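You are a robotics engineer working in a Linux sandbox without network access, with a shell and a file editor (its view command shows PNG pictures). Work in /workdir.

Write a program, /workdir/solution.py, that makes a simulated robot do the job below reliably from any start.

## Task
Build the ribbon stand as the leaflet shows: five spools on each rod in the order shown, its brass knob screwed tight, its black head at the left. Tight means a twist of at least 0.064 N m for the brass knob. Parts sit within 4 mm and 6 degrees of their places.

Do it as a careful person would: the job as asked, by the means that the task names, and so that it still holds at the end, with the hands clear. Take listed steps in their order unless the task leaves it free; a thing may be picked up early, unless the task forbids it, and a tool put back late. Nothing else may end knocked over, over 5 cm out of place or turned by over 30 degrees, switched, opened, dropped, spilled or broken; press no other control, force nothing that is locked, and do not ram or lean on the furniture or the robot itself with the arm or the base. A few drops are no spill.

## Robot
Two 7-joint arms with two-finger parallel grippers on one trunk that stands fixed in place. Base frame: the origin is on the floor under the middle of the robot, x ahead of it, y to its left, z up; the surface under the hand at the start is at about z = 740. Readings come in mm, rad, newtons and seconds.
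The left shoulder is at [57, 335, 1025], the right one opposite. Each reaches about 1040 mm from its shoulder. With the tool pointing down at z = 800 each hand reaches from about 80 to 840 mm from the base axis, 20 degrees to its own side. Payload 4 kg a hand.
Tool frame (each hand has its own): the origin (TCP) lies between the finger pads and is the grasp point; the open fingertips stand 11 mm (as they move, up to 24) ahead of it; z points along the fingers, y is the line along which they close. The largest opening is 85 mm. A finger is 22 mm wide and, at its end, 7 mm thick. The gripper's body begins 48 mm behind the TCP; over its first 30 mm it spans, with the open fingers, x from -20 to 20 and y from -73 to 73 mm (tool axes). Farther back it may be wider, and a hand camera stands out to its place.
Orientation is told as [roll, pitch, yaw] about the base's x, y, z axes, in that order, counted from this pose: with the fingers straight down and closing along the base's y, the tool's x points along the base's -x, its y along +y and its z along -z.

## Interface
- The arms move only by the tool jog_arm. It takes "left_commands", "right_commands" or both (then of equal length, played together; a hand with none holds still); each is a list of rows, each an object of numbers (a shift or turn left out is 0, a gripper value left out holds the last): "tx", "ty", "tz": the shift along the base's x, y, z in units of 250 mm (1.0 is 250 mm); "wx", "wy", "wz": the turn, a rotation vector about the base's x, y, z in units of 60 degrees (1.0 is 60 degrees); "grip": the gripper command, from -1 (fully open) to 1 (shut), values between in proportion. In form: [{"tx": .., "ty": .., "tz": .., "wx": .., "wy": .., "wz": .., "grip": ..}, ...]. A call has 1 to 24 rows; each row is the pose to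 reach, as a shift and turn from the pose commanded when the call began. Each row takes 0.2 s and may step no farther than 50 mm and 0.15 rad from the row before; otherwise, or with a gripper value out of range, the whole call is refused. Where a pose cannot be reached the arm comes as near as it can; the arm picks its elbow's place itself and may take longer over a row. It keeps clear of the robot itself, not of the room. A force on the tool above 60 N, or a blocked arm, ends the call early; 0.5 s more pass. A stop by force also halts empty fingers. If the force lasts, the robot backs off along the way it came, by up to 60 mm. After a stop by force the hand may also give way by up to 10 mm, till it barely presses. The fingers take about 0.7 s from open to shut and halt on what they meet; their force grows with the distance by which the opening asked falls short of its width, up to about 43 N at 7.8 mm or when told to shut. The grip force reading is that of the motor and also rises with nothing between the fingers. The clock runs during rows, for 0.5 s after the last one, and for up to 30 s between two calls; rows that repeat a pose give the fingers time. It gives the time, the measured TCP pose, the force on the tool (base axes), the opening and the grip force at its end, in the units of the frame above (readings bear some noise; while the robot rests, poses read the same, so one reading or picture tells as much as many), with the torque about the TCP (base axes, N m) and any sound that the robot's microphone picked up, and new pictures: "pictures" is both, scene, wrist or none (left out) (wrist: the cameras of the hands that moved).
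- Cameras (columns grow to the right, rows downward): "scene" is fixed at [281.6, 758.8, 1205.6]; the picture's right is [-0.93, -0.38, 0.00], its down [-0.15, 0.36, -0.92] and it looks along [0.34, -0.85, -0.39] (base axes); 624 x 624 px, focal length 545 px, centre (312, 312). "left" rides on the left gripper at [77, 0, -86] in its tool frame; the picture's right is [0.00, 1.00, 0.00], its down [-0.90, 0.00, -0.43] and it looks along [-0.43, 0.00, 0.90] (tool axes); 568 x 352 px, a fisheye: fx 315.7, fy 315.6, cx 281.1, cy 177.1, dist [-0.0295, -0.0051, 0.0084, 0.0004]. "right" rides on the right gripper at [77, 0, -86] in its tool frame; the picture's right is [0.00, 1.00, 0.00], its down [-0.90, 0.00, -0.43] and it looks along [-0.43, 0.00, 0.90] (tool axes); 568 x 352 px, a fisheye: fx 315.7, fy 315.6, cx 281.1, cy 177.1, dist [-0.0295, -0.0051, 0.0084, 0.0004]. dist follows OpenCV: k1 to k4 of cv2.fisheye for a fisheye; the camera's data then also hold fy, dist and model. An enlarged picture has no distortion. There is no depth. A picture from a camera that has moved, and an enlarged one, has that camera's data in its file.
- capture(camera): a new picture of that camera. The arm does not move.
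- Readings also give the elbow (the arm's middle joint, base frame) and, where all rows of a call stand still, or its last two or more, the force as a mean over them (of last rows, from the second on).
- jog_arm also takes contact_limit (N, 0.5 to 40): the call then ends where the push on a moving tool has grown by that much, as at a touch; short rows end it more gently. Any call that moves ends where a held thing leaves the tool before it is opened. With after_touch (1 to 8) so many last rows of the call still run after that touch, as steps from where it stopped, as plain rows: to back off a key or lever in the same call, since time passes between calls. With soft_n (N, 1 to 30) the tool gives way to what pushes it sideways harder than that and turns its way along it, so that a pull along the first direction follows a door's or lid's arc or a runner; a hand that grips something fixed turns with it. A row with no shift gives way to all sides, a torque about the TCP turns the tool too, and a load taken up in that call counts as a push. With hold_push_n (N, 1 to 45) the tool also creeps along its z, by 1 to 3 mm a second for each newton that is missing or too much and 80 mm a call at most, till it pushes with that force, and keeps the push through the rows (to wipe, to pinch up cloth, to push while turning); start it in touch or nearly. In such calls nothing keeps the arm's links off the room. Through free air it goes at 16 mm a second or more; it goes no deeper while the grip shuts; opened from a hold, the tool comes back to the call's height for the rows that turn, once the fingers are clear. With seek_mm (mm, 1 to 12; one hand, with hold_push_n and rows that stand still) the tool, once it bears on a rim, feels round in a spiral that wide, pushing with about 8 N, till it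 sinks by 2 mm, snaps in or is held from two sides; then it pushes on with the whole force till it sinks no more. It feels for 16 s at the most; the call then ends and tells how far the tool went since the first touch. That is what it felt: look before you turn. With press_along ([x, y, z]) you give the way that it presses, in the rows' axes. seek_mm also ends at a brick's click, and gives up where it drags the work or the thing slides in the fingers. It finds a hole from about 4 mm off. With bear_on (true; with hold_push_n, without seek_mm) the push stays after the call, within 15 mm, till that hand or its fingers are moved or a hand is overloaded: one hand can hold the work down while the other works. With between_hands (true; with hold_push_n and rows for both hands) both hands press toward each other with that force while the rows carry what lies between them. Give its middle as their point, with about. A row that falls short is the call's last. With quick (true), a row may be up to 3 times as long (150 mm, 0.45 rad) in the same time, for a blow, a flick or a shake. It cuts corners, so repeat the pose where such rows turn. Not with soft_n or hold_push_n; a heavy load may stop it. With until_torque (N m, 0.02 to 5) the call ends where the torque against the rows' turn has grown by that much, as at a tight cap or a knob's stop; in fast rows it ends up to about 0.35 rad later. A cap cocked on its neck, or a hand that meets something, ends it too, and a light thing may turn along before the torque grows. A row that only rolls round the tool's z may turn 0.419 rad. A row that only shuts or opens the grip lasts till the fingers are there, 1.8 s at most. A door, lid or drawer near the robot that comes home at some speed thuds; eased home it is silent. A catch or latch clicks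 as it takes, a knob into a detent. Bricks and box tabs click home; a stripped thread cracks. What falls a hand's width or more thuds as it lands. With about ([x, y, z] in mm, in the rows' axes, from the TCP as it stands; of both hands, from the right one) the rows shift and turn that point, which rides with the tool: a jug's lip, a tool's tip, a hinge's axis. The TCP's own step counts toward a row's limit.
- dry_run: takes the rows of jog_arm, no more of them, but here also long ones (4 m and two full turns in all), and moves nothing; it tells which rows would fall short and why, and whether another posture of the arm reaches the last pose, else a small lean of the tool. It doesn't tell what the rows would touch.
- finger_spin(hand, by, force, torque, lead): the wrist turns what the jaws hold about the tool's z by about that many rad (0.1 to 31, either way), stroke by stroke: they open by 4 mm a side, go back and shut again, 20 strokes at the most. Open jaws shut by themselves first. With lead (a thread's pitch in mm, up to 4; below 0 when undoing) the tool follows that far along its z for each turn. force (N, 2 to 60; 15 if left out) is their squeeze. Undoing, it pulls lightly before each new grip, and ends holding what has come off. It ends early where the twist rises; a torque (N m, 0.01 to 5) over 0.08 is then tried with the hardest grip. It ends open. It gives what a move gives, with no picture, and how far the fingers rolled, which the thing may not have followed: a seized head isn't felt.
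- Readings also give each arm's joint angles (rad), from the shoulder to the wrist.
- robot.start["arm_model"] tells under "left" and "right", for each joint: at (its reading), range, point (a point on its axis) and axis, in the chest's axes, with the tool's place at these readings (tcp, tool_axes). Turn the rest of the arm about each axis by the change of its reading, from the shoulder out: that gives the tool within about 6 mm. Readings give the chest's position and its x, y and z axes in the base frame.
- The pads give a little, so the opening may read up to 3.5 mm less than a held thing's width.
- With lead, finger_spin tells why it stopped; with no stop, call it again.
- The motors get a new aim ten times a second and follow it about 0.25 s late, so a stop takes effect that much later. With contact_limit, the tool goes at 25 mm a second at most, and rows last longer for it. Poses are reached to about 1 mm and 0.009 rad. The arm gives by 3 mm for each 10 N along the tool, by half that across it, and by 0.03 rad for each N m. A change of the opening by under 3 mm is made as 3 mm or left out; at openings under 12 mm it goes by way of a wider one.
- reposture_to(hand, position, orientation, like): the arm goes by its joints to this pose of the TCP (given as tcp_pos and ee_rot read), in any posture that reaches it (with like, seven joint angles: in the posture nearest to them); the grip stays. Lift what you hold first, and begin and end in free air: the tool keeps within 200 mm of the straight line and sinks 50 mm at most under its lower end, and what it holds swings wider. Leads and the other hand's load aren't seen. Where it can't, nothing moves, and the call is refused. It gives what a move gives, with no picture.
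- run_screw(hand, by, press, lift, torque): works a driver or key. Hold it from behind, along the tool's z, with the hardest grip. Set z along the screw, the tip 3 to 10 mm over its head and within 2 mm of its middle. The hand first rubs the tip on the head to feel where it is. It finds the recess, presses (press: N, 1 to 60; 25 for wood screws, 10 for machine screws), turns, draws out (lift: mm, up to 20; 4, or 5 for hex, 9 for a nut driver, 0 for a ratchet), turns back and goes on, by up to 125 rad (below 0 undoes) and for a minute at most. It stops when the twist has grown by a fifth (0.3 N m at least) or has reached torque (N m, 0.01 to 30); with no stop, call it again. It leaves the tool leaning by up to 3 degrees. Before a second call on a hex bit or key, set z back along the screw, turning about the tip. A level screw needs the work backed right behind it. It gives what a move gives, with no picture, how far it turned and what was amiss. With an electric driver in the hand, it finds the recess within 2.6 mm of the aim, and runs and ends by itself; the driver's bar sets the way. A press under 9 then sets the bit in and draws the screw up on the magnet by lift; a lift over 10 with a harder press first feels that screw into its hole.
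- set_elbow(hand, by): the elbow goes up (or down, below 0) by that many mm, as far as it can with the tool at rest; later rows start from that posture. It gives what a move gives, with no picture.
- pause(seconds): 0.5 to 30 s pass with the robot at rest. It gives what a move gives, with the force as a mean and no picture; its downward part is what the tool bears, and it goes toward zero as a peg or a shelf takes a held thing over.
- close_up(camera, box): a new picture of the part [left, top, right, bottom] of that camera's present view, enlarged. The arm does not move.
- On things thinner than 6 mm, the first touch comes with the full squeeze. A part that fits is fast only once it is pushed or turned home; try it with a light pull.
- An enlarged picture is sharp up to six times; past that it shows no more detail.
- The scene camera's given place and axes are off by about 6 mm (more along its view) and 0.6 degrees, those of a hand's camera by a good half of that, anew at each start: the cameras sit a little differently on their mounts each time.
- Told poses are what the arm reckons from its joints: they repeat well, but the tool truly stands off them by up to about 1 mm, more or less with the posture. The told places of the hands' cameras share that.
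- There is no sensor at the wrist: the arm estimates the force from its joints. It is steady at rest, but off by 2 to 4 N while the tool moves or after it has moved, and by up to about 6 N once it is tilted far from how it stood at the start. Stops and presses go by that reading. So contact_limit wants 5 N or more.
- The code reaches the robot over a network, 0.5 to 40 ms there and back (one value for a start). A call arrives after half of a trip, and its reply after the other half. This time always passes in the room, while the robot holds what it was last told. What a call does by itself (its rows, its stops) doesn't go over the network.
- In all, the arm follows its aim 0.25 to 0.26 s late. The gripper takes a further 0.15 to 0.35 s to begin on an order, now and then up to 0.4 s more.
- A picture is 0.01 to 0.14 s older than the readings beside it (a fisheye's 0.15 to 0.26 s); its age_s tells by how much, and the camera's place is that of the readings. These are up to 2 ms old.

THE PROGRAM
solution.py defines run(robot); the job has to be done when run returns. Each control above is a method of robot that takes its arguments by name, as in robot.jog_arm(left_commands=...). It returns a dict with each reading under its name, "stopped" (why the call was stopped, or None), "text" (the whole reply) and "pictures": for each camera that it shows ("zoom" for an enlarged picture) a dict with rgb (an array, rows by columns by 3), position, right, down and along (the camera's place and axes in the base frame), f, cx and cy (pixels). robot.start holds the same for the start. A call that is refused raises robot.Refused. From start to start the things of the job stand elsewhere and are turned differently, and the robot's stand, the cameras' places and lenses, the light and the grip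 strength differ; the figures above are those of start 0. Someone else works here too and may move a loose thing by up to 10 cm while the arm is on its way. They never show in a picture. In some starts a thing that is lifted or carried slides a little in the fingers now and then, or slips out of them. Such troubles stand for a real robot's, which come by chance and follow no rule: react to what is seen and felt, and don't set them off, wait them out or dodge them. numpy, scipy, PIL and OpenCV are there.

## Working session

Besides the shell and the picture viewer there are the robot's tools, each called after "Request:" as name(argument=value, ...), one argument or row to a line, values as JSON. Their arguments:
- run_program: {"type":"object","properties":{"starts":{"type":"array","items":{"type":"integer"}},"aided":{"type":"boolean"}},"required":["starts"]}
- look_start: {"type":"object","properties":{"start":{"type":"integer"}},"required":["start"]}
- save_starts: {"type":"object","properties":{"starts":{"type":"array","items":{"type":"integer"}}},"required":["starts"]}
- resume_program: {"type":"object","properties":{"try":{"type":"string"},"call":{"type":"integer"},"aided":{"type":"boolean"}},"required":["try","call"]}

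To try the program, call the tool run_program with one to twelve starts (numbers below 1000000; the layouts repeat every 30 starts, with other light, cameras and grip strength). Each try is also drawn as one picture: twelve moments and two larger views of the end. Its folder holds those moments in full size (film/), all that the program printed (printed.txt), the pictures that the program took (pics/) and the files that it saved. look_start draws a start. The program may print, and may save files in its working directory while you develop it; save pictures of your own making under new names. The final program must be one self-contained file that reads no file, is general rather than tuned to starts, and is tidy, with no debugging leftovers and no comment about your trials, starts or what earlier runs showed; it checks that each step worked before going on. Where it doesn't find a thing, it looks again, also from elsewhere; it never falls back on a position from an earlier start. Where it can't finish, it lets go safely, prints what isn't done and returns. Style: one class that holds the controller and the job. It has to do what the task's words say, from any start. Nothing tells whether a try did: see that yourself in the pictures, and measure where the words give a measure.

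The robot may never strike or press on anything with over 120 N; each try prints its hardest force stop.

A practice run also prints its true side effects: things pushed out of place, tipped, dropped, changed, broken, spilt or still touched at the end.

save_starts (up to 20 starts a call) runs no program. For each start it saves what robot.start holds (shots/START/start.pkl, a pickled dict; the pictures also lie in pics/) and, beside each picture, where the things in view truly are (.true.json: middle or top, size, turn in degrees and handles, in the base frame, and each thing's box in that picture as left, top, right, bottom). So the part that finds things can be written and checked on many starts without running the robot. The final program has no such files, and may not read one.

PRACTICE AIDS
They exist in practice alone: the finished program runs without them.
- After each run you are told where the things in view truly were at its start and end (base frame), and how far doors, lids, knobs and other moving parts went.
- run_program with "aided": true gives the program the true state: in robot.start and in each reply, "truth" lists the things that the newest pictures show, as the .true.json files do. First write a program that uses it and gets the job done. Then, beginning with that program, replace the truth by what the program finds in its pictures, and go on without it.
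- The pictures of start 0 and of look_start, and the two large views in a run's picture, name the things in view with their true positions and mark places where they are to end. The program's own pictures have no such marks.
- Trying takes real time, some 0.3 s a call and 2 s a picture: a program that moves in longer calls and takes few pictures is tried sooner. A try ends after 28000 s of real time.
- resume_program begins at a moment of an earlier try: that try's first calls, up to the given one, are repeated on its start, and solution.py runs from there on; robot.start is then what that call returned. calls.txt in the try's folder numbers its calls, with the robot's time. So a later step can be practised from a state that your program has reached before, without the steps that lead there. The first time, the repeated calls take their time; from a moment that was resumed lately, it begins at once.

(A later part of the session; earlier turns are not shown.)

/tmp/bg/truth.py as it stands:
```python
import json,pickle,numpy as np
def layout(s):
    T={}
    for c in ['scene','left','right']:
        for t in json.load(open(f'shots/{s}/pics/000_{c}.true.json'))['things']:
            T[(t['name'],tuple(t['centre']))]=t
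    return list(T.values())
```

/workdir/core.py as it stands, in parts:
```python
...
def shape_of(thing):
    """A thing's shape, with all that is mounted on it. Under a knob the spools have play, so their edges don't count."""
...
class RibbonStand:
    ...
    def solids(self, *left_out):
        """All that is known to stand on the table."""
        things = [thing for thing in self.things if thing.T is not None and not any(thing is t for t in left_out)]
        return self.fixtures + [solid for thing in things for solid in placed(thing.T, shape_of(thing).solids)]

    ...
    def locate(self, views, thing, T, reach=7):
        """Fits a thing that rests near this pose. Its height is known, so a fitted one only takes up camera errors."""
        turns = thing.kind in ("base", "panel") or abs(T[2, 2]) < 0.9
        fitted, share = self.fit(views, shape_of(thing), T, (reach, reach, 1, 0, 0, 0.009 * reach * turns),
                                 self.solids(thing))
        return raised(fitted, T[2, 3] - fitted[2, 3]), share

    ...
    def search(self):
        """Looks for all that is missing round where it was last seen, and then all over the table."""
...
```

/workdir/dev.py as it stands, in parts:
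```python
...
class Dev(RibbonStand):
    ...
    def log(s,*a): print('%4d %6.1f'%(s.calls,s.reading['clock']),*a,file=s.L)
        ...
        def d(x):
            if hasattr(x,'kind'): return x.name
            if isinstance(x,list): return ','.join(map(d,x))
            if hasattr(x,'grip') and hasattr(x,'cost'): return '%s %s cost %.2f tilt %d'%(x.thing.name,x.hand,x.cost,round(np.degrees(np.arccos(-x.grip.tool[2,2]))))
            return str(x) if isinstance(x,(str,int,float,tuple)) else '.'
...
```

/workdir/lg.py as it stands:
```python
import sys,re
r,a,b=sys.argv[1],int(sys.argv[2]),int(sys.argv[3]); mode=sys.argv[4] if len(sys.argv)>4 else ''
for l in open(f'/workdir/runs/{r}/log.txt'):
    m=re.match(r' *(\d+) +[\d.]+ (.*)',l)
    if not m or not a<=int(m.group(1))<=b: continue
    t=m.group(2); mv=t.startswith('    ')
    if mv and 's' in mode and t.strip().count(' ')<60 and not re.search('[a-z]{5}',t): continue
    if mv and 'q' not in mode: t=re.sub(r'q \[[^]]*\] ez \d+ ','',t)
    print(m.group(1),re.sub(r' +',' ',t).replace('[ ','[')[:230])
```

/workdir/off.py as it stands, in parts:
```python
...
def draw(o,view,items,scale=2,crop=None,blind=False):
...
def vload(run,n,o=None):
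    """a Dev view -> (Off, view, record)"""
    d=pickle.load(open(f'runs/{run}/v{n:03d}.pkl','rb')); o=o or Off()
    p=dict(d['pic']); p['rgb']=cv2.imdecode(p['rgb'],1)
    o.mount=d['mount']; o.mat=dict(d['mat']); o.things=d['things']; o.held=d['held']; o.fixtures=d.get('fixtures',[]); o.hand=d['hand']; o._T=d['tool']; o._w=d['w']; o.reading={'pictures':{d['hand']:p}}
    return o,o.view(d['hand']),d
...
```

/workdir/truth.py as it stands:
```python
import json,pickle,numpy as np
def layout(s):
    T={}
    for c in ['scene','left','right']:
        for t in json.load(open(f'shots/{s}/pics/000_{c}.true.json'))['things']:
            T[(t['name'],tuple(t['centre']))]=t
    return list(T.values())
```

```bash
cd /workdir && python3 lg.py 027_start3 446 502 | grep -v "out of reach" | cut -c1-170; echo;  python3 lg.py 027_start18 372 387 | grep -v "out of reach"| cut -c1-170; echo; python3 lg.py 027_start16 378 402 | grep -v "out of reach"| cut -c1-170
```

```text
446  l n15 err [-0.1 0.2 -0.5] [-4 -1 -4] p [620 135 957] F [-0.4, -2.3, 1.4] Tz 0.07 w 60.2 
446  fit v114 edges 256 share 0.86 d [-0.2 -0.1 0.9] [0 0 0] z 144.9
446 < knob_height 144.9
446 > mount_on base rear rod . .
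446 > take rear rod left cost 0.40 tilt 70
447  l n12 err [0.1 -0.1 0.4] [3 -4 6] p [562 153 981] F [-1.9, -1.8, 0.7] Tz 0.0 w 72.0 
448  l n14 err [-0.2 0. -0.6] [2 0 -7] p [630 188 848] F [-2.6, -1.2, 0.1] Tz 0.4 w 72.0 
448  confirm v116 rear rod +6 share0 0.80 max 0.80 [-1. 0.8 0. ] TRUTH [-0.2 1.3 0. ] yaw -100.0 96.0 tilt 0.0 0
449  l n6 err [0.1 -0.4 0.5] [0 1 2] p [621 138 830] F [-4.0, -0.5, -0.7] Tz 0.64 w 72.0 
450  l n1 err [-0.1 0.1 0.1] [0 1 0] p [620 138 831] F [-3.8, -0.5, -0.7] Tz 0.6 w 52.8 
451  l n4 err [-0.3 0.2 0.1] [2 -1 2] p [620 138 876] F [-2.3, -0.2, -3.7] Tz 0.3 w 52.8 
452  l n12 err [0.7 0.4 0.3] [1 -10 0] p [554 89 951] F [-2.6, -1.3, -1.7] Tz 0.29 w 52.8 
453  l n12 err [0. -0.9 -0.2] [-3 2 6] p [514 43 950] F [-2.3, -1.3, -2.0] Tz 0.04 w 52.8 
454  l n12 err [-0.7 0.2 -0.6] [3 2 -3] p [523 -21 950] F [-1.2, -0.1, -1.7] Tz 0.12 w 52.8 
456  l n4 err [0.2 0.4 0.3] [0 -2 2] p [524 -21 923] F [-1.9, -1.6, -1.6] Tz 0.13 w 52.8 
456  refit v117 rear rod 4.7 share0 0.42 max 0.77 [-3.6 0.1 3. ] [0 0 8] TRUTH [-0.3 0.2 0.7] yaw -170.7 9.0 tilt 90.1 90
457  l n5 err [-0. -1.1 -0.5] [-1 -5 5] p [523 -18 924] F [-0.6, -1.4, -1.9] Tz -0.04 w 52.8 
457  refit v118 rear rod 0.2 share0 0.81 max 0.81 [-0.1 -0. -0.2] [0 -2 -5] TRUTH [0.2 0.1 1.7] yaw -169.5 10.0 tilt 90.2 90
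457  lose base [563. -20. 758.]
457  confirm v118 base +3 share0 0.64 max 0.64 
457 SETBACK the base isn't where it was
457 > look_at .
458  l n12 err [0. 0.8 0.7] [8 0 -1] p [520 18 1019] F [-1.7, -0.8, -0.1] Tz 0.0 w 52.8 
459  l n12 err [-0.9 -0.2 -0.7] [-1 8 2] p [531 61 1017] F [-0.2, -1.0, -1.5] Tz 0.1 w 52.8 
460  l n12 err [0.4 0.1 -0.1] [0 -2 2] p [563 110 1018] F [-2.4, -1.4, -1.1] Tz 0.36 w 52.8 
461  l n4 err [0.4 -0.2 0.2] [0 -4 -8] p [563 110 1048] F [-2.9, -1.8, -2.3] Tz 0.24 w 52.8 
462  l n12 err [-0.1 0.8 -0.2] [0 -1 2] p [420 68 1047] F [-1.0, -0.9, -1.4] Tz 0.05 w 52.8 
463  l n12 err [-0.2 -1. 0.5] [1 -2 0] p [441 -66 1048] F [-1.4, -0.2, -1.3] Tz 0.11 w 52.8 
464  l n14 err [0.6 0.2 -0.5] [1 4 -1] p [548 -7 1048] F [-2.8, -1.7, -0.9] Tz 0.12 w 52.8 
464 detect [('base', None, None)]
464 detect [('base', None, None)]
464 > set_down .
465  l n12 err [-0.2 -0.2 -0.2] [-6 -3 9] p [552 101 1017] F [-3.2, -0.8, -1.0] Tz 0.28 w 52.8 
467  l n11 err [-0.1 -0.2 -0. ] [-3 0 -8] p [621 139 875] F [-2.9, -1.6, -1.3] Tz 0.42 w 52.8 
467  refit v122 rear rod 0.4 share0 0.84 max 0.86 [-0.4 -0.1 -0.1] [0 -4 7] TRUTH [1. 1.3 0.6] yaw -100.6 95.0 tilt 0.5 0
467 > lower . 20 6
468  l n1 err [0.1 -0.3 0. ] [3 -1 5] p [621 139 875] F [-2.0, -1.0, -1.3] Tz 0.32 w 52.8 
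469  l n3 err [0.1 0.4 -0.1] [3 0 3] p [621 140 854] F [-3.3, -1.1, -1.1] Tz 0.6 w 52.8 
470  l n5 err [-0.4 0. 1.2] [-6 2 -5] p [620 139 836] F [-3.2, -2.0, 0.5] Tz 0.54 w 52.8 
470 < lower 1.3
471  l n1 err [0.3 0.2 -1. ] [0 -1 2] p [621 139 835] F [-2.8, -1.9, 1.3] Tz 0.49 w 73.0 
472  l n5 err [0.1 -0.1 0. ] [0 1 -2] p [630 190 853] F [-2.6, -0.1, 0.6] Tz 0.42 w 73.0 
472  confirm v123 rear rod +6 share0 0.85 max 0.85 [-1.9 -0.7 0. ] TRUTH [-0.1 0.6 0. ] yaw -100.0 95.0 tilt 0.0 0
473  l n12 err [-0.7 0.3 0.4] [-3 0 1] p [564 318 1019] F [-0.7, -3.4, -0.6] Tz 0.05 w 73.0 
474  l n12 err [0.3 -0.4 0.2] [0 4 0] p [450 570 1020] F [-1.2, -0.8, 0.8] Tz 0.03 w 73.0 
474 > survey 220
475  l n15 err [-0.2 0. -0.6] [2 0 -1] p [560 220 1039] F [-1.5, -0.9, 1.4] Tz 0.02 w 85.1 
475  r n15 err [-0.3 0.3 0.3] [1 -2 1] p [560 -220 1040] F [1.1, -2.3, -0.3] Tz 0.15 w 85.1 
476  l n7 err [0.7 0.2 0.3] [2 2 -1] p [651 220 1040] F [-4.3, -1.1, -0.5] Tz 0.11 w 85.1 
476  r n7 err [0.6 -0.5 -0.5] [2 5 0] p [651 -220 1040] F [-0.5, -1.9, -0.1] Tz 0.26 w 85.1 
477  l n8 err [0.1 0.5 0.3] [-2 -2 3] p [500 220 1040] F [0.2, 0.2, 1.8] Tz -0.06 w 85.1 
477  r n8 err [-0.4 0.1 0.4] [-3 -5 0] p [500 -220 1040] F [1.2, -1.7, 0.0] Tz 0.17 w 85.1 
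478  r n12 err [0. -0.3 -0.5] [0 -1 -4] p [450 -570 1020] F [1.3, -1.4, 1.0] Tz 0.11 w 85.1 
478 detect [('base', [563, -19, 758], 1.0)]
478 detect []
478 > mount_on base rear rod . .
478 > take rear rod left cost 0.41 tilt 70
479  l n12 err [0.1 0.3 -0. ] [3 -1 -2] p [552 182 1038] F [-3.9, -1.4, 0.5] Tz 0.44 w 72.3 
480  l n12 err [-0.3 -0.6 0.7] [0 0 -3] p [627 188 888] F [-2.7, -1.8, -0.1] Tz 0.28 w 72.3 
481  l n4 err [0.4 0.6 -0. ] [-1 -1 5] p [628 189 849] F [-3.0, -0.5, 0.9] Tz 0.36 w 72.3 
481  confirm v130 rear rod +6 share0 0.85 max 0.85 [-0.1 -0. 0. ] TRUTH [-0.2 0.6 0. ] yaw -100.0 95.0 tilt 0.0 0
482  l n6 err [0. -0.6 -0.2] [0 -1 -3] p [618 137 830] F [-4.1, -1.1, 1.6] Tz 0.56 w 72.3 
483  l n1 err [-0.1 0.1 0.3] [1 0 0] p [618 137 830] F [-4.1, -1.1, 1.4] Tz 0.52 w 52.5 
484  l n4 err [-0.1 0.3 0.1] [1 -1 1] p [618 137 875] F [-2.0, -1.3, -2.8] Tz 0.1 w 52.5 
485  l n12 err [-0.1 -0.1 -0.1] [2 0 2] p [552 88 950] F [-1.8, -0.4, -1.9] Tz 0.18 w 52.5 
486  l n12 err [0.5 -0.2 0.3] [2 -7 1] p [514 44 950] F [-1.9, -1.2, -1.7] Tz 0.16 w 52.5 
487  l n12 err [-0.1 0.2 -0.3] [-4 -3 1] p [523 -20 950] F [-1.8, -0.1, -0.3] Tz 0.22 w 52.5 
488  l n4 err [0.2 0.3 0.2] [1 3 -1] p [523 -20 923] F [-1.7, -0.8, -0.5] Tz 0.19 w 52.5 
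488  refit v131 rear rod 4.8 share0 0.36 max 0.77 [-4.5 0.1 1.7] [0 -12 0] TRUTH [0.6 -0.2 1.2] yaw -167.4 9.0 tilt 90.6 90
489  l n4 err [-0.3 -0. -0.1] [-4 -2 2] p [522 -16 922] F [-0.9, -1.2, -0.7] Tz 0.06 w 52.5 
489  refit v132 rear rod 0.2 share0 0.75 max 0.77 [-0.1 -0. 0. ] [0 -2 6] TRUTH [0.2 0. 2. ] yaw -168.7 9.0 tilt 90.4 90
489  confirm v132 base +3 share0 0.65 max 0.65 [0.2 -2. 0. ] TRUTH [-0.3 -2. 0. ] yaw 99.2 99.0 tilt 0.0 0
489 > lower . 45
490  l n1 err [0.2 0.3 -0.5] [7 0 7] p [522 -18 923] F [-1.6, 0.7, -0.9] Tz 0.13 w 52.5 
491  l n2 err [-0.1 0. 0.1] [-1 5 -3] p [522 -18 912] F [-2.2, 0.5, -0.5] Tz 0.33 w 52.5 
492  l n10 err [0.2 -0.8 16.9] [-11 -6 -4] p [522 -19 884] F [-0.5, -2.4, 0.1] Tz 0.05 w 52.5 stopped in row 9 (left hand): the force on the tool changed by as much as wa
492 < lower 18.1
493  l n3 err [0. 0.5 -0.1] [4 3 0] p [522 -18 883] F [0.5, -1.3, 2.3] Tz 0.01 w 52.5 
493  refit v133 rear rod 3.5 share0 0.27 max 0.62 [2. -0.1 2.9] [0 -9 6] TRUTH [-1. -0.3 -4.2] yaw -165.5 14.0 tilt 91.0 95
494  l n3 err [-0.9 -1. -1.3] [7 2 -1] p [522 -19 923] F [-1.3, -0.3, -2.4] Tz -0.11 w 52.5 
494 SETBACK the rod doesn't go into its notches
494 > mount_on base rear rod . .
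495  l n5 err [-0.2 0.2 0.2] [-2 -7 2] p [523 -18 926] F [-2.0, 0.9, -1.8] Tz -0.03 w 52.5 
495  refit v134 rear rod 2.3 share0 0.58 max 0.79 [-0.4 0.2 -2.3] [0 0 -4] TRUTH [0.3 -0.1 0.5] yaw -169.6 10.0 tilt 90.1 90
495  confirm v134 base +3 share0 0.63 max 0.63 [0.4 1.5 0. ] TRUTH [0.2 -0.5 0. ] yaw 99.1 99.0 tilt 0.0 0
495 > lower . 45
496  l n1 err [0.5 0.4 -0. ] [3 3 5] p [524 -17 926] F [-3.0, -0.4, -0.8] Tz 0.07 w 52.5 
497  l n2 err [1. 0.5 0.5] [-4 6 -4] p [524 -17 913] F [-2.6, -0.3, -0.8] Tz 0.18 w 52.5 
498  l n10 err [-0.6 0.2 0.3] [0 -4 -4] p [522 -17 868] F [-2.9, -1.3, -0.6] Tz 0.32 w 52.5 
498 < lower 0.4
499  l n1 err [-0.1 -1. 0.1] [0 -1 0] p [522 -18 868] F [-2.6, -1.2, 0.6] Tz 0.21 w 72.0 
500  l n5 err [0.4 0.3 -0. ] [0 0 0] p [529 1 919] F [-2.2, -1.9, 1.0] Tz 0.15 w 72.0 
500  confirm v135 rear rod +6 share0 0.84 max 0.84 [-0. -0.1 0. ] TRUTH [0.3 0.7 2. ] yaw -171.0 9.0 tilt 90.0 90
500 > release
501  l n12 err [-0.7 0.4 0. ] [-2 3 2] p [484 277 1020] F [-2.9, -3.3, 2.3] Tz 0.13 w 72.0 
502  l n9 err [-0.1 -0.4 -0.3] [0 -3 -2] p [450 570 1020] F [-1.0, -2.4, 1.2] Tz 0.17 w 72.0 
502 END real 2599

372  l n1 err [0. 0.3 0.1] [0 0 0] p [561 161 830] F [1.0, -0.2, 2.1] Tz -0.13 w 53.5 
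373  l n4 err [-0.6 -0.5 -0.4] [0 1 0] p [560 161 874] F [2.2, -1.5, 0.4] Tz -0.43 w 53.5 
374  l n12 err [0.1 0.5 0.5] [-5 -5 0] p [481 68 924] F [-0.2, 1.3, 0.3] Tz 0.06 w 53.5 
375  l n12 err [0.3 -0.4 0.2] [0 -3 1] p [512 -74 924] F [-0.8, 1.1, 0.1] Tz 0.09 w 53.5 
376  l n4 err [0.1 0.2 0. ] [3 5 1] p [512 -74 923] F [-1.0, 0.7, 0.4] Tz 0.06 w 53.5 
376  refit v86 rear rod 4.7 share0 0.48 max 0.84 [-4.4 -0.3 1.7] [0 0 -6] TRUTH [0.4 1.4 3. ] yaw -68.5 117.0 tilt 90.3 88
377  l n4 err [-0. -0.3 -0.4] [2 0 6] p [516 -72 923] F [-0.7, 1.5, 0.4] Tz 0.15 w 53.5 
377  refit v87 rear rod 0.3 share0 0.80 max 0.80 [-0.2 -0.1 0.2] [0 4 5] TRUTH [-0.4 1.3 3.4] yaw -66.8 118.0 tilt 89.6 88
377  confirm v87 base +3 share0 0.77 max 0.77 [0.4 0.1 0. ] TRUTH [-0. 1.3 0. ] yaw 21.9 22.0 tilt 0.0 0
377 > lower . 45
378  l n1 err [-0.6 0.3 0.2] [-6 -2 -6] p [516 -72 922] F [-0.8, 0.9, -0.1] Tz 0.19 w 53.5 
379  l n2 err [0.4 -0.3 -0.2] [-1 6 3] p [518 -72 912] F [-1.4, 1.3, -0.5] Tz 0.31 w 53.5 
380  l n10 err [0.3 -0.2 1. ] [3 -2 -3] p [517 -72 868] F [-1.4, 0.2, 1.8] Tz 0.3 w 53.5 
380 < lower 0.7
381  l n1 err [0. 0.1 -1. ] [0 0 0] p [517 -72 867] F [-1.0, 0.6, 2.1] Tz 0.25 w 72.5 
382  l n5 err [-0. 0.5 0.5] [0 0 1] p [528 -48 916] F [-0.7, 1.2, 2.0] Tz 0.08 w 72.5 
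382  lose rear rod [430. -108. 864.]
382  confirm v88 rear rod +6 share0 0.33 max 0.40 
382 SETBACK the rear rod isn't where it was
382 > look_at .
383  l n12 err [-0.3 -0.8 -0.2] [0 -3 -4] p [467 -63 970] F [-0.4, 2.1, 1.6] Tz 0.05 w 85.2 
384  l n12 err [0.6 0.4 0.2] [1 5 -1] p [430 -88 970] F [-1.7, -1.2, -0.4] Tz 0.1 w 85.2 
385  l n10 err [-0.4 0.2 -0.2] [-2 1 2] p [494 4 970] F [-0.6, -0.9, 2.8] Tz -0.01 w 85.2 
385 detect [('rear rod', [430, -109, 864], 0.0)]
385 detect []
385 > mount_on base rear rod . .
385 > release
386  l n12 err [-0.7 0.2 0.2] [-1 -3 2] p [489 282 1020] F [-0.4, -0.9, 0.4] Tz 0.12 w 85.2 
387  l n12 err [0. 0.3 -0.3] [-5 2 0] p [450 570 1020] F [-1.9, -1.5, 0.9] Tz 0.1 w 85.2 
387 END real 1691

378  r n12 err [0.1 -2. -0.6] [1 1 -1] p [474 -222 1019] F [1.9, 1.2, 1.3] Tz 0.12 w 72.8 
379  r n12 err [-0.6 1.1 -0.2] [1 -2 2] p [433 53 898] F [1.7, 1.8, 1.3] Tz 0.41 w 72.8 
380  r n4 err [-0.1 -0.4 0.5] [-1 1 -5] p [433 52 858] F [2.6, 2.2, 1.0] Tz 0.51 w 72.8 
380  confirm v84 rear rod +6 share0 0.72 max 0.72 [-0.5 -0.7 0. ] TRUTH [-0.7 -0. 0. ] yaw 110.0 61.0 tilt 0.0 0
381  r n6 err [-0.2 -0.3 -0.1] [-1 2 4] p [416 96 830] F [2.8, 2.3, 0.8] Tz 0.49 w 72.8 
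382  r n1 err [0.9 0.4 0.2] [0 1 2] p [417 96 830] F [2.5, 2.8, 1.3] Tz 0.44 w 53.6 
383  r n4 err [-0.7 -0.3 -0.1] [0 0 -1] p [417 96 875] F [0.9, 3.4, -1.6] Tz 0.33 w 53.6 
384  r n12 err [-53.5 35.7 1.3] [307 -569 518] p [430 88 951] F [2.2, 3.7, 1.9] Tz 0.39 w 37.5 stopped in row 5 (right hand): the held thing left the tool; the commanded 
384  lose rear rod [415. 85. 740.]
384 SETBACK the rear rod slipped out of the fingers
384 > look_at .
385  r n13 err [-0. 0.1 0.1] [4 -1 3] p [422 67 970] F [0.5, 0.8, 0.0] Tz 0.0 w 85.2 
386  r n8 err [-0.6 -0.7 -0.3] [-4 3 -4] p [459 -37 970] F [2.2, 3.2, 0.7] Tz 0.25 w 85.2 
386 detect [('rear rod', [417, 98, 740], 1.0)]
386 detect []
386 > mount_on base rear rod . .
386 > take rear rod right cost 0.88 tilt 60
387  r n10 err [0.1 0.7 0. ] [-1 1 4] p [426 48 858] F [3.8, 2.1, 0.6] Tz 0.59 w 72.5 
387  confirm v87 rear rod +6 share0 0.79 max 0.79 [0.3 -0. 0. ] TRUTH [-0.4 0.2 0. ] yaw 100.0 75.0 tilt 0.0 0
388  r n6 err [0.1 0.2 0.4] [0 1 -3] p [418 94 830] F [2.7, 0.8, 1.6] Tz 0.38 w 72.5 
389  r n1 err [0. -0.1 0.3] [2 0 -1] p [418 94 831] F [2.7, 0.3, 3.9] Tz 0.29 w 53.6 
390  r n4 err [-0.1 -0.7 -0.6] [-4 -1 2] p [418 94 875] F [1.5, 2.0, -0.3] Tz 0.18 w 53.6 
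392  r n12 err [-0.4 0.6 -0.2] [1 -6 0] p [498 41 925] F [1.9, 2.1, -0.8] Tz 0.41 w 53.6 
393  r n12 err [0.8 0.2 0.3] [0 0 0] p [605 -26 925] F [1.8, 2.5, -0.5] Tz 0.14 w 53.6 
394  r n6 err [-0.5 0.2 -0.2] [4 -2 2] p [622 -38 922] F [2.1, 2.0, -0.3] Tz 0.34 w 53.6 
394  refit v88 rear rod 3.8 share0 0.53 max 0.82 [-3.2 0.4 2. ] [0 -14 -1] TRUTH [-1.2 0.5 2.7] yaw 29.3 -150.0 tilt 90.9 90
395  r n4 err [0. -0.4 -0.3] [-2 4 1] p [625 -42 923] F [0.7, 0.8, 0.5] Tz 0.11 w 53.6 
395  refit v89 rear rod 0.2 share0 0.77 max 0.77 [-0.1 0. 0.2] [0 0 2] TRUTH [-0.6 0.8 2.7] yaw 26.5 -146.0 tilt 90.0 89
395  confirm v89 base +3 share0 0.80 max 0.80 [-1.2 0.5 0. ] TRUTH [-1.3 1.2 0. ] yaw -63.2 -63.0 tilt 0.0 0
395 > lower . 45
396  r n1 err [-0.3 -0.1 0.7] [-2 3 -6] p [623 -42 924] F [2.4, 2.0, -1.4] Tz 0.27 w 53.6 
397  r n2 err [0.3 -0.4 -0.8] [1 -5 2] p [624 -42 911] F [1.0, 2.0, 0.2] Tz 0.17 w 53.6 
398  r n10 err [0.3 0.3 0.7] [-2 3 -4] p [624 -41 868] F [1.0, 1.5, -0.7] Tz 0.24 w 53.6 
398 < lower 0.6
399  r n1 err [0.1 -0.1 0.1] [1 -1 -1] p [624 -41 868] F [1.3, 1.5, -0.1] Tz 0.24 w 71.9 
400  r n5 err [-0.3 0.1 -0.2] [0 0 0] p [621 -72 913] F [1.5, 0.7, 1.0] Tz 0.06 w 71.9 
400  confirm v90 rear rod +6 share0 0.72 max 0.72 [0.3 -0.5 0. ] TRUTH [-0.4 0.4 2. ] yaw 27.0 -153.0 tilt 90.0 90
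400 > release
401  r n12 err [-0.2 -0.3 0.2] [2 4 2] p [523 -394 1020] F [0.4, 0.8, 1.2] Tz -0.03 w 71.9 
402  r n6 err [0.4 0. -0.2] [0 -1 -2] p [450 -570 1020] F [1.8, -0.5, 1.9] Tz 0.08 w 71.9 
402 END real 1818
```

```bash
cd /workdir && python3 lg.py 027_start3 86 95 | grep -v "out of reach"| cut -c1-200; python3 lg.py 027_start12 292 303 | grep -v "out of reach"| cut -c1-200; cat > t24.py <<'E'
from off import *
import sys
ims=[]
for a in sys.argv[1:]:
    run,n,name=a.split(':'); o,v,d=vload(run,int(n))
    t=[t for t in o.things if name in t.name][0]; T=t.T if t.T is not None else t.guesses[-1]
    U,sh=o.locate([v],t,T); print(a,sh,(U-T)[:3,3])
    ims.append(draw(o,v,[(shape_of(t),U,o.solids(t))],scale=1.5))
cv2.imwrite('v/a.png',np.vstack([np.hstack(ims[k:k+2]+[0*ims[0]]*(2-len(ims[k:k+2]))) for k in range(0,len(ims),2)]))
E
python3 t24.py 027_start3:118:base 027_start3:119:base 027_start3:121:base 027_start18:88:rear
```

```text
86  r n8 err [-0.2 0.3 -0.3] [1 -1 -4] p [742 -227 806] F [-0.6, -0.4, -0.2] Tz 0.21 w 72.0 
86  confirm v39 red +0 share0 0.89 max 0.89 [-0.4 1.1 0. ] TRUTH [-1.2 0.5 0. ] yaw -50.0 -52.0 tilt 0.0 0
87  r n6 err [-0.3 -0.2 -0.3] [1 -1 3] p [765 -255 765] F [-1.1, -0.9, -0.6] Tz 0.42 w 72.0 
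88  r n1 err [-0.2 0.1 0.2] [0 0 0] p [765 -255 765] F [-1.2, -0.8, -0.4] Tz 0.41 w 54.1 
89  r n4 err [0.7 -0.6 0.4] [1 -2 -7] p [766 -255 810] F [1.0, 0.6, -2.0] Tz 0.0 w 36.5 stopped in row 4 (right hand): the held thing left the tool; the commanded pose is now the measured one
89  lose red [768. -258. 740.]
89 SETBACK the red slipped out of the fingers
89 > look_at .
90  r n12 err [0.1 -0.2 0.5] [-1 -4 1] p [675 -316 970] F [-0.7, -1.7, -0.8] Tz 0.2 w 85.1 
91  r n12 err [-0. 0.6 -0.7] [-2 3 0] p [695 -363 969] F [0.3, -2.6, 0.3] Tz 0.38 w 85.1 
93  r n4 err [-0.2 -0.7 0.4] [1 1 2] p [703 -372 970] F [0.2, -1.6, 0.5] Tz 0.32 w 85.1 
94  r n12 err [0.1 -0.7 0.4] [0 -4 -2] p [596 -287 970] F [0.5, -0.7, -1.0] Tz 0.18 w 85.1 
95  r n10 err [-0.1 0.2 -0.6] [1 5 8] p [669 -175 969] F [-0.6, -0.2, -1.9] Tz 0.18 w 85.1 
292  r n8 err [-0. -0.7 -0.5] [1 -2 -1] p [726 -273 805] F [1.8, -1.9, -1.9] Tz -0.15 w 72.8 
292  confirm v63 white +0 share0 0.85 max 0.85 [-1.5 0.6 0. ] TRUTH [-0.5 0.9 0. ] yaw -60.0 84.0 tilt 0.0 0
293  r n6 err [-0.2 -0.4 -0.3] [1 -1 -2] p [742 -304 765] F [2.5, 0.2, 0.0] Tz -0.22 w 72.8 
294  r n1 err [0.3 0.8 0.1] [0 -1 1] p [743 -303 765] F [2.0, 0.4, -0.1] Tz -0.2 w 53.6 
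295  r n4 err [-0.1 -0.5 0.4] [0 0 0] p [742 -304 810] F [1.4, 0.1, -2.0] Tz -0.24 w 53.6 
296  r n12 err [6.610e+01 -1.206e+02 1.000e-01] [-179 -240 -584] p [713 -245 910] F [1.4, -0.8, -1.9] Tz -0.13 w 0.0 heard: thud | stopped in row 7 (right hand): the held thing left the tool; the comm
296  lose white [711. -247. 740.]
296 SETBACK the white slipped out of the fingers
296 > look_at .
297  r n12 err [0.6 -0.1 0.7] [2 -2 2] p [621 -314 970] F [-0.4, -1.1, 0.9] Tz 0.04 w 85.3 
298  r n13 err [-1.1 -0.2 -0.4] [-5 0 -3] p [666 -369 970] F [-1.4, -1.0, -0.5] Tz 0.11 w 85.3 
300  r n12 err [0.5 -0.5 -0.3] [1 -4 -3] p [532 -283 968] F [-2.0, 0.7, -1.2] Tz 0.02 w 85.3 
301  r n12 err [0.4 1.2 0.5] [-2 3 0] p [628 -146 970] F [0.8, -0.2, -1.6] Tz -0.1 w 85.3 
303  r n3 err [-0.2 0.1 -0.3] [1 -1 -3] p [628 -147 970] F [1.3, -1.1, -1.6] Tz -0.13 w 85.3 
027_start3:118:base 0.6495327102803738 [-0.6  -0.81  0.  ]
027_start3:119:base 0.13010204081632654 [-3.59  9.33  0.  ]
027_start3:121:base 0.14982578397212543 [ 0.18 -3.25  0.  ]
027_start18:88:rear 0.3333333333333333 [ 3.29 -0.46  0.  ]
```

View /workdir/v/a.png

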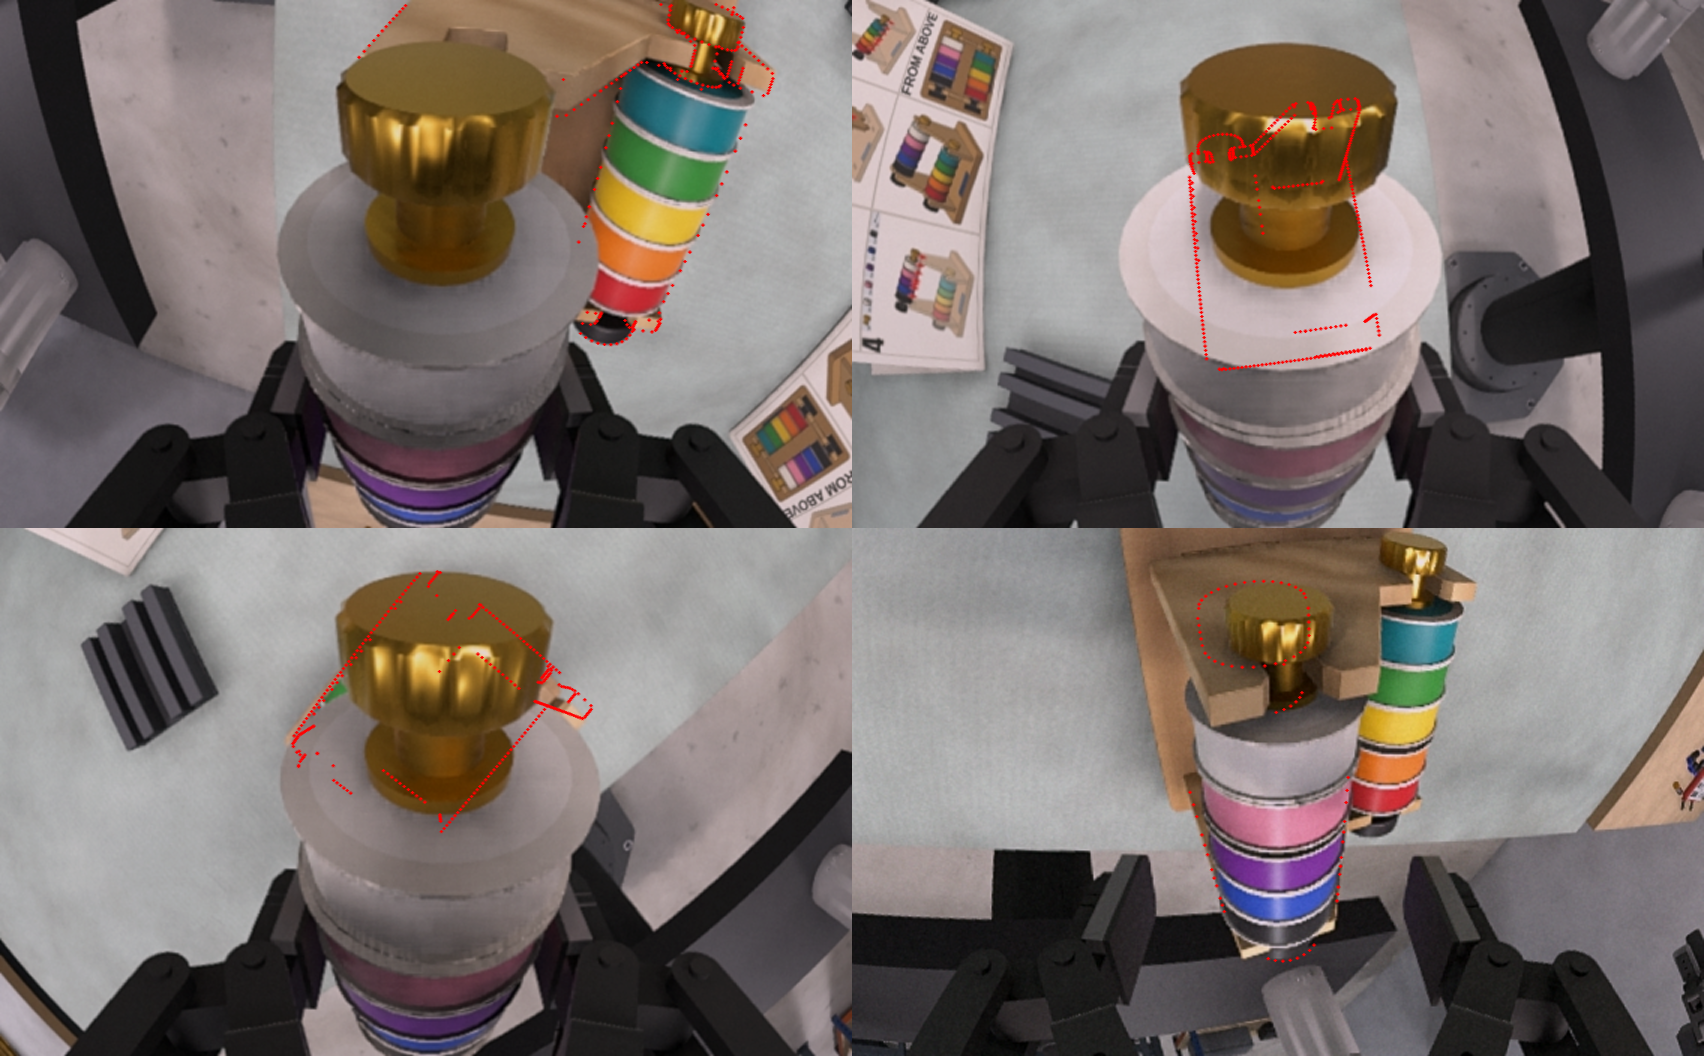

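```bash
cd /workdir && cat > st.py <<'E'
import re,sys,glob,collections,numpy as np
D=collections.defaultdict(list)
for f in sorted(sum([glob.glob(f'/workdir/runs/{r}_*/log.txt') for r in sys.argv[1:]],[])):
    last=''
    for l in open(f):
        m=re.search(r'> (\w+)',l)
        if m: last=m.group(1)
        m=re.search(r'confirm v(\d+) (.*) \+(\d) share0 ([\d.]+) max ([\d.]+)',l)
        if m:
            n=m.group(2); n='rod' if 'rod' in n else n if n in('base','panel','knob','white') else 'spool'
            D['confirm',n,m.group(3) if n=='base' or int(m.group(3)) in (0,6) else 'x',last in('lower','wind')].append((float(m.group(5)),f.split('/')[3][4:]+':'+m.group(1)))
        m=re.search(r'refit v(\d+) (.*) (\S+) share0 ([\d.]+) max ([\d.]+)',l)
        if m:
            n=m.group(2); n='rod' if 'rod' in n else n if n in('base','panel','knob','white') else 'spool'
            D['refit',n].append((float(m.group(5)),f.split('/')[3][4:]+':'+m.group(1)))
for k in sorted(D,key=str):
    v=sorted(D[k]); print(k,len(v),'med',v[len(v)//2][0],' '.join('%.2f(%s)'%(a,b[5:]) for a,b in v[:4]))
E
python3 st.py 027; grep -h "< wind" runs/027_*/log.txt | awk '{printf "%s ",$5}'; echo; grep -h "confirm.*rod +6" runs/027_start13/log.txt runs/027_start16/log.txt | cut -c1-120 | head -40
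```

```text
('confirm', 'base', '0', False) 12 med 0.99 0.91(13:9) 0.93(12:9) 0.97(1:11) 0.98(1:8)
('confirm', 'base', '1', False) 13 med 0.87 0.79(3:36) 0.81(16:16) 0.81(3:33) 0.84(9:12)
('confirm', 'base', '1', True) 3 med 0.8 0.80(3:34) 0.80(3:37) 0.87(12:14)
('confirm', 'base', '2', False) 8 med 0.85 0.74(3:76) 0.77(18:47) 0.78(12:49) 0.85(13:47)
('confirm', 'base', '3', False) 9 med 0.77 0.63(3:134) 0.64(3:118) 0.65(3:132) 0.69(7:84)
('confirm', 'knob', '0', False) 16 med 0.88 0.81(3:93) 0.84(9:67) 0.86(12:31) 0.86(3:58)
('confirm', 'knob', '0', True) 16 med 0.83 0.31(13:88) 0.74(9:33) 0.77(16:72) 0.77(7:70)
('confirm', 'panel', '0', False) 16 med 0.96 0.85(3:26) 0.88(1:10) 0.92(9:11) 0.94(1:13)
('confirm', 'panel', '0', True) 16 med 0.86 0.74(18:10) 0.74(3:28) 0.75(1:12) 0.75(9:13)
('confirm', 'rod', '0', False) 18 med 0.89 0.79(12:17) 0.79(7:50) 0.80(3:44) 0.82(12:52)
('confirm', 'rod', '0', True) 2 med 1.0 0.92(18:51) 1.00(9:51)
('confirm', 'rod', '6', False) 65 med 0.73 0.55(1:45) 0.60(12:75) 0.60(3:109) 0.64(16:47)
('confirm', 'rod', '6', True) 124 med 0.73 0.40(18:88) 0.58(9:86) 0.59(13:48) 0.61(16:52)
('confirm', 'rod', 'x', False) 83 med 0.77 0.12(13:68) 0.54(12:71) 0.55(1:67) 0.59(9:68)
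('confirm', 'spool', '0', False) 73 med 0.91 0.89(1:16) 0.89(1:28) 0.89(1:57) 0.89(1:60)
('confirm', 'spool', '0', True) 72 med 0.9 0.86(13:51) 0.86(1:18) 0.86(3:48) 0.86(3:54)
('confirm', 'white', '0', False) 9 med 0.88 0.83(3:90) 0.85(12:63) 0.85(1:63) 0.88(13:61)
('confirm', 'white', '0', True) 8 med 0.86 0.80(1:65) 0.81(13:63) 0.84(3:92) 0.85(7:65)
('refit', 'knob') 18 med 0.89 0.34(13:87) 0.81(13:65) 0.82(3:59) 0.83(1:67)
('refit', 'panel') 23 med 0.94 0.79(12:9) 0.81(3:37) 0.82(7:12) 0.83(3:32)
('refit', 'rod') 37 med 0.8 0.62(3:133) 0.71(13:47) 0.74(7:46) 0.76(1:83)
('refit', 'spool') 76 med 0.96 0.89(7:18) 0.92(9:24) 0.93(13:21) 0.93(13:53)
('refit', 'white') 8 med 0.96 0.91(3:91) 0.93(1:64) 0.94(9:65) 0.95(7:64)
5.8 14.1 16.1 14.6 13.8 15.1 15.2 14.5 15.8 7.9 14.9 14.3 15.6 13.5 13.5 13.6 15.9 15.0 7.0 14.6 15.1 13.6 14.6 14.4 13.5 15.5 14.1 5.3 16.1 14.9 12.7 12.9 14.4 14.2 14.3 15.9 7.2 14.9 12.9 14.7 14.6 13.7 14.0 12.1 15.0 8.4 6.6 14.4 13.7 14.4 15.2 15.5 13.6 15.1 15.1 7.9 16.0 15.1 13.5 15.7 14.5 15.6 15.0 14.9 6.9 14.2 12.0 12.7 16.4 13.8 15.2 14.3 15.3 8.5 15.0 16.2 13.9 15.2 12.2 14.9 15.7 13.8 7.2 15.3 14.4 13.9 16.2 15.1 15.1 15.3 17.5 8.4 14.6 17.5 15.8 13.2 18.3 15.0 16.3 15.4 16.5 14.4 17.1 15.4 7.5 13.6 13.8 14.3 15.8 15.1 14.8 15.8 14.5 6.9 14.3 12.2 15.6 17.2 14.8 12.0 14.0 13.8 9.1 15.6 16.0 13.4 14.0 15.5 16.2 14.1 15.1 7.5 15.9 13.5 14.8 14.8 15.0 15.1 15.8 15.2 
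 124  288.9   confirm v34 front rod +6 share0 0.67 max 0.68 [ 1.9 -1.3  0. ] TRUTH [-0.4  0.1  0. ] yaw 0.0 -56.0 tilt 0
 126  294.4   confirm v35 front rod +6 share0 0.74 max 0.74 [0.1 0.1 0. ] TRUTH [-0.4  0.2  0. ] yaw 0.0 -56.0 tilt 0.0 
 132  313.8   confirm v36 front rod +6 share0 0.68 max 0.68 [0.2 0.  0. ] TRUTH [-0.1  0.3  0. ] yaw 0.0 -57.0 tilt 0.0 
 138  332.7   confirm v37 front rod +6 share0 0.72 max 0.72 [1.1 0.6 0. ] TRUTH [-0.   0.9  0. ] yaw 0.0 -59.0 tilt 0.0 
 144  352.5   confirm v38 front rod +6 share0 0.76 max 0.76 [ 1.1 -0.6  0. ] TRUTH [0.1 0.3 0. ] yaw 0.0 -60.0 tilt 0.0 
 150  371.3   confirm v39 front rod +6 share0 0.75 max 0.75 [1.1 0.5 0. ] TRUTH [0.2 0.8 0. ] yaw 0.0 -62.0 tilt 0.0 0
 156  390.1   confirm v40 front rod +6 share0 0.67 max 0.69 [0.9 0.2 0. ] TRUTH [0.1 1.1 0. ] yaw 0.0 -63.0 tilt 0.0 0
 162  409.6   confirm v41 front rod +6 share0 0.68 max 0.68 [ 0.8 -0.4  0. ] TRUTH [-0.1  0.7  0. ] yaw 0.0 -64.0 tilt 0
 168  428.6   confirm v42 front rod +6 share0 0.74 max 0.74 [ 1.  -0.5  0. ] TRUTH [-0.1  1.2  0. ] yaw 0.0 157.0 tilt 0
 175  443.6   confirm v43 front rod +6 share0 0.74 max 0.74 [ 2.4 -1.4  0. ] TRUTH [-0.6  0.8  0. ] yaw 0.0 -108.0 tilt 
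 179  454.9   confirm v45 front rod +6 share0 0.75 max 0.75 [0.6 0.8 0. ] TRUTH [-0.1  1.6  0. ] yaw -100.0 -108.0 tilt 
 190  475.9   confirm v48 front rod +6 share0 0.59 max 0.59 [0.6 1.  0. ] TRUTH [-1.1  0.5  1. ] yaw -78.3 -77.0 tilt 90
 152  360.4   confirm v38 front rod +6 share0 0.67 max 0.67 [ 2.1 -2.7  0. ] TRUTH [0.3 0.9 0. ] yaw 0.0 53.0 tilt 0.0 0
 154  366.0   confirm v39 front rod +6 share0 0.76 max 0.76 [0.1 0.5 0. ] TRUTH [0.3 1.4 0. ] yaw 0.0 53.0 tilt 0.0 0
 160  385.7   confirm v40 front rod +6 share0 0.78 max 0.78 [ 1.3 -0.8  0. ] TRUTH [0.6 0.6 0. ] yaw 0.0 52.0 tilt 0.0 0
 166  404.6   confirm v41 front rod +6 share0 0.76 max 0.76 [0.2 2.  0. ] TRUTH [-0.2  1.5  0. ] yaw 0.0 50.0 tilt 0.0 0
 172  423.5   confirm v42 front rod +6 share0 0.81 max 0.81 [ 0.5 -0.3  0. ] TRUTH [0.3 1.2 0. ] yaw 0.0 49.0 tilt 0.0 0
 178  442.7   confirm v43 front rod +6 share0 0.82 max 0.82 [0.8 0.3 0. ] TRUTH [0.  1.5 0. ] yaw 0.0 48.0 tilt 0.0 0
 184  461.9   confirm v44 front rod +6 share0 0.80 max 0.80 [0.5 0.2 0. ] TRUTH [0.6 0.7 0. ] yaw 0.0 47.0 tilt 0.0 0
 190  481.3   confirm v45 front rod +6 share0 0.73 max 0.73 [0.8 0.4 0. ] TRUTH [0.3 1.1 0. ] yaw 0.0 45.0 tilt 0.0 0
 196  500.5   confirm v46 front rod +6 share0 0.73 max 0.73 [ 3.2 -0.1  0. ] TRUTH [0.5 1.  0. ] yaw 0.0 -140.0 tilt 0.0
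 203  515.6   confirm v47 front rod +6 share0 0.64 max 0.64 [ 2.2 -0.3  0. ] TRUTH [-0.2  0.7  0. ] yaw 0.0 -77.0 tilt 0
 207  527.1   confirm v49 front rod +6 share0 0.75 max 0.75 [-0.4  0.6  0. ] TRUTH [-0.6  1.3  0. ] yaw -90.0 -77.0 tilt
 219  551.2   confirm v52 front rod +6 share0 0.61 max 0.61 [-0.2 -0.4  0. ] TRUTH [-0.2  0.1  1. ] yaw 26.7 27.0 tilt 9
 321  777.4   confirm v73 rear rod +6 share0 0.68 max 0.68 [ 0.3 -1.1  0. ] TRUTH [-0.4  1.1  0. ] yaw -160.0 -158.0 til
 323  785.3   confirm v74 rear rod +6 share0 0.71 max 0.71 [ 0.6 -0.1  0. ] TRUTH [0.2 1.  0. ] yaw -160.0 -158.0 tilt 0
 329  804.2   confirm v75 rear rod +6 share0 0.69 max 0.71 [-0.2  1.2  0. ] TRUTH [0.  1.3 0. ] yaw -160.0 -160.0 tilt 0
 335  823.7   confirm v76 rear rod +6 share0 0.73 max 0.73 [0.2 0.7 0. ] TRUTH [0.2 1.  0. ] yaw -160.0 -161.0 tilt 0.0 
 341  843.8   confirm v77 rear rod +6 share0 0.73 max 0.73 [-0.7  1.4  0. ] TRUTH [0.5 0.4 0. ] yaw -160.0 -162.0 tilt 0
 347  863.4   confirm v78 rear rod +6 share0 0.80 max 0.80 [-0.9  2.   0. ] TRUTH [-0.4  0.4  0. ] yaw -160.0 -164.0 til
 353  883.7   confirm v79 rear rod +6 share0 0.81 max 0.81 [-0.1  1.   0. ] TRUTH [0.4 0.4 0. ] yaw -160.0 -165.0 tilt 0
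 359  902.7   confirm v80 rear rod +6 share0 0.77 max 0.77 [-1.2  1.8  0. ] TRUTH [0.2 0.2 0. ] yaw -160.0 -166.0 tilt 0
 365  921.5   confirm v81 rear rod +6 share0 0.75 max 0.75 [0.1 1.3 0. ] TRUTH [0.3 1.5 0. ] yaw -160.0 -2.0 tilt 0.0 0
 372  936.8   confirm v82 rear rod +6 share0 0.72 max 0.72 [0.4 1.2 0. ] TRUTH [-0.3  0.7  0. ] yaw -160.0 61.0 tilt 0.0
 380  956.2   confirm v84 rear rod +6 share0 0.72 max 0.72 [-0.5 -0.7  0. ] TRUTH [-0.7 -0.   0. ] yaw 110.0 61.0 tilt 0
 387  973.0   confirm v87 rear rod +6 share0 0.79 max 0.79 [ 0.3 -0.   0. ] TRUTH [-0.4  0.2  0. ] yaw 100.0 75.0 tilt 0
 400  997.4   confirm v90 rear rod +6 share0 0.72 max 0.72 [ 0.3 -0.5  0. ] TRUTH [-0.4  0.4  2. ] yaw 27.0 -153.0 tilt 
```

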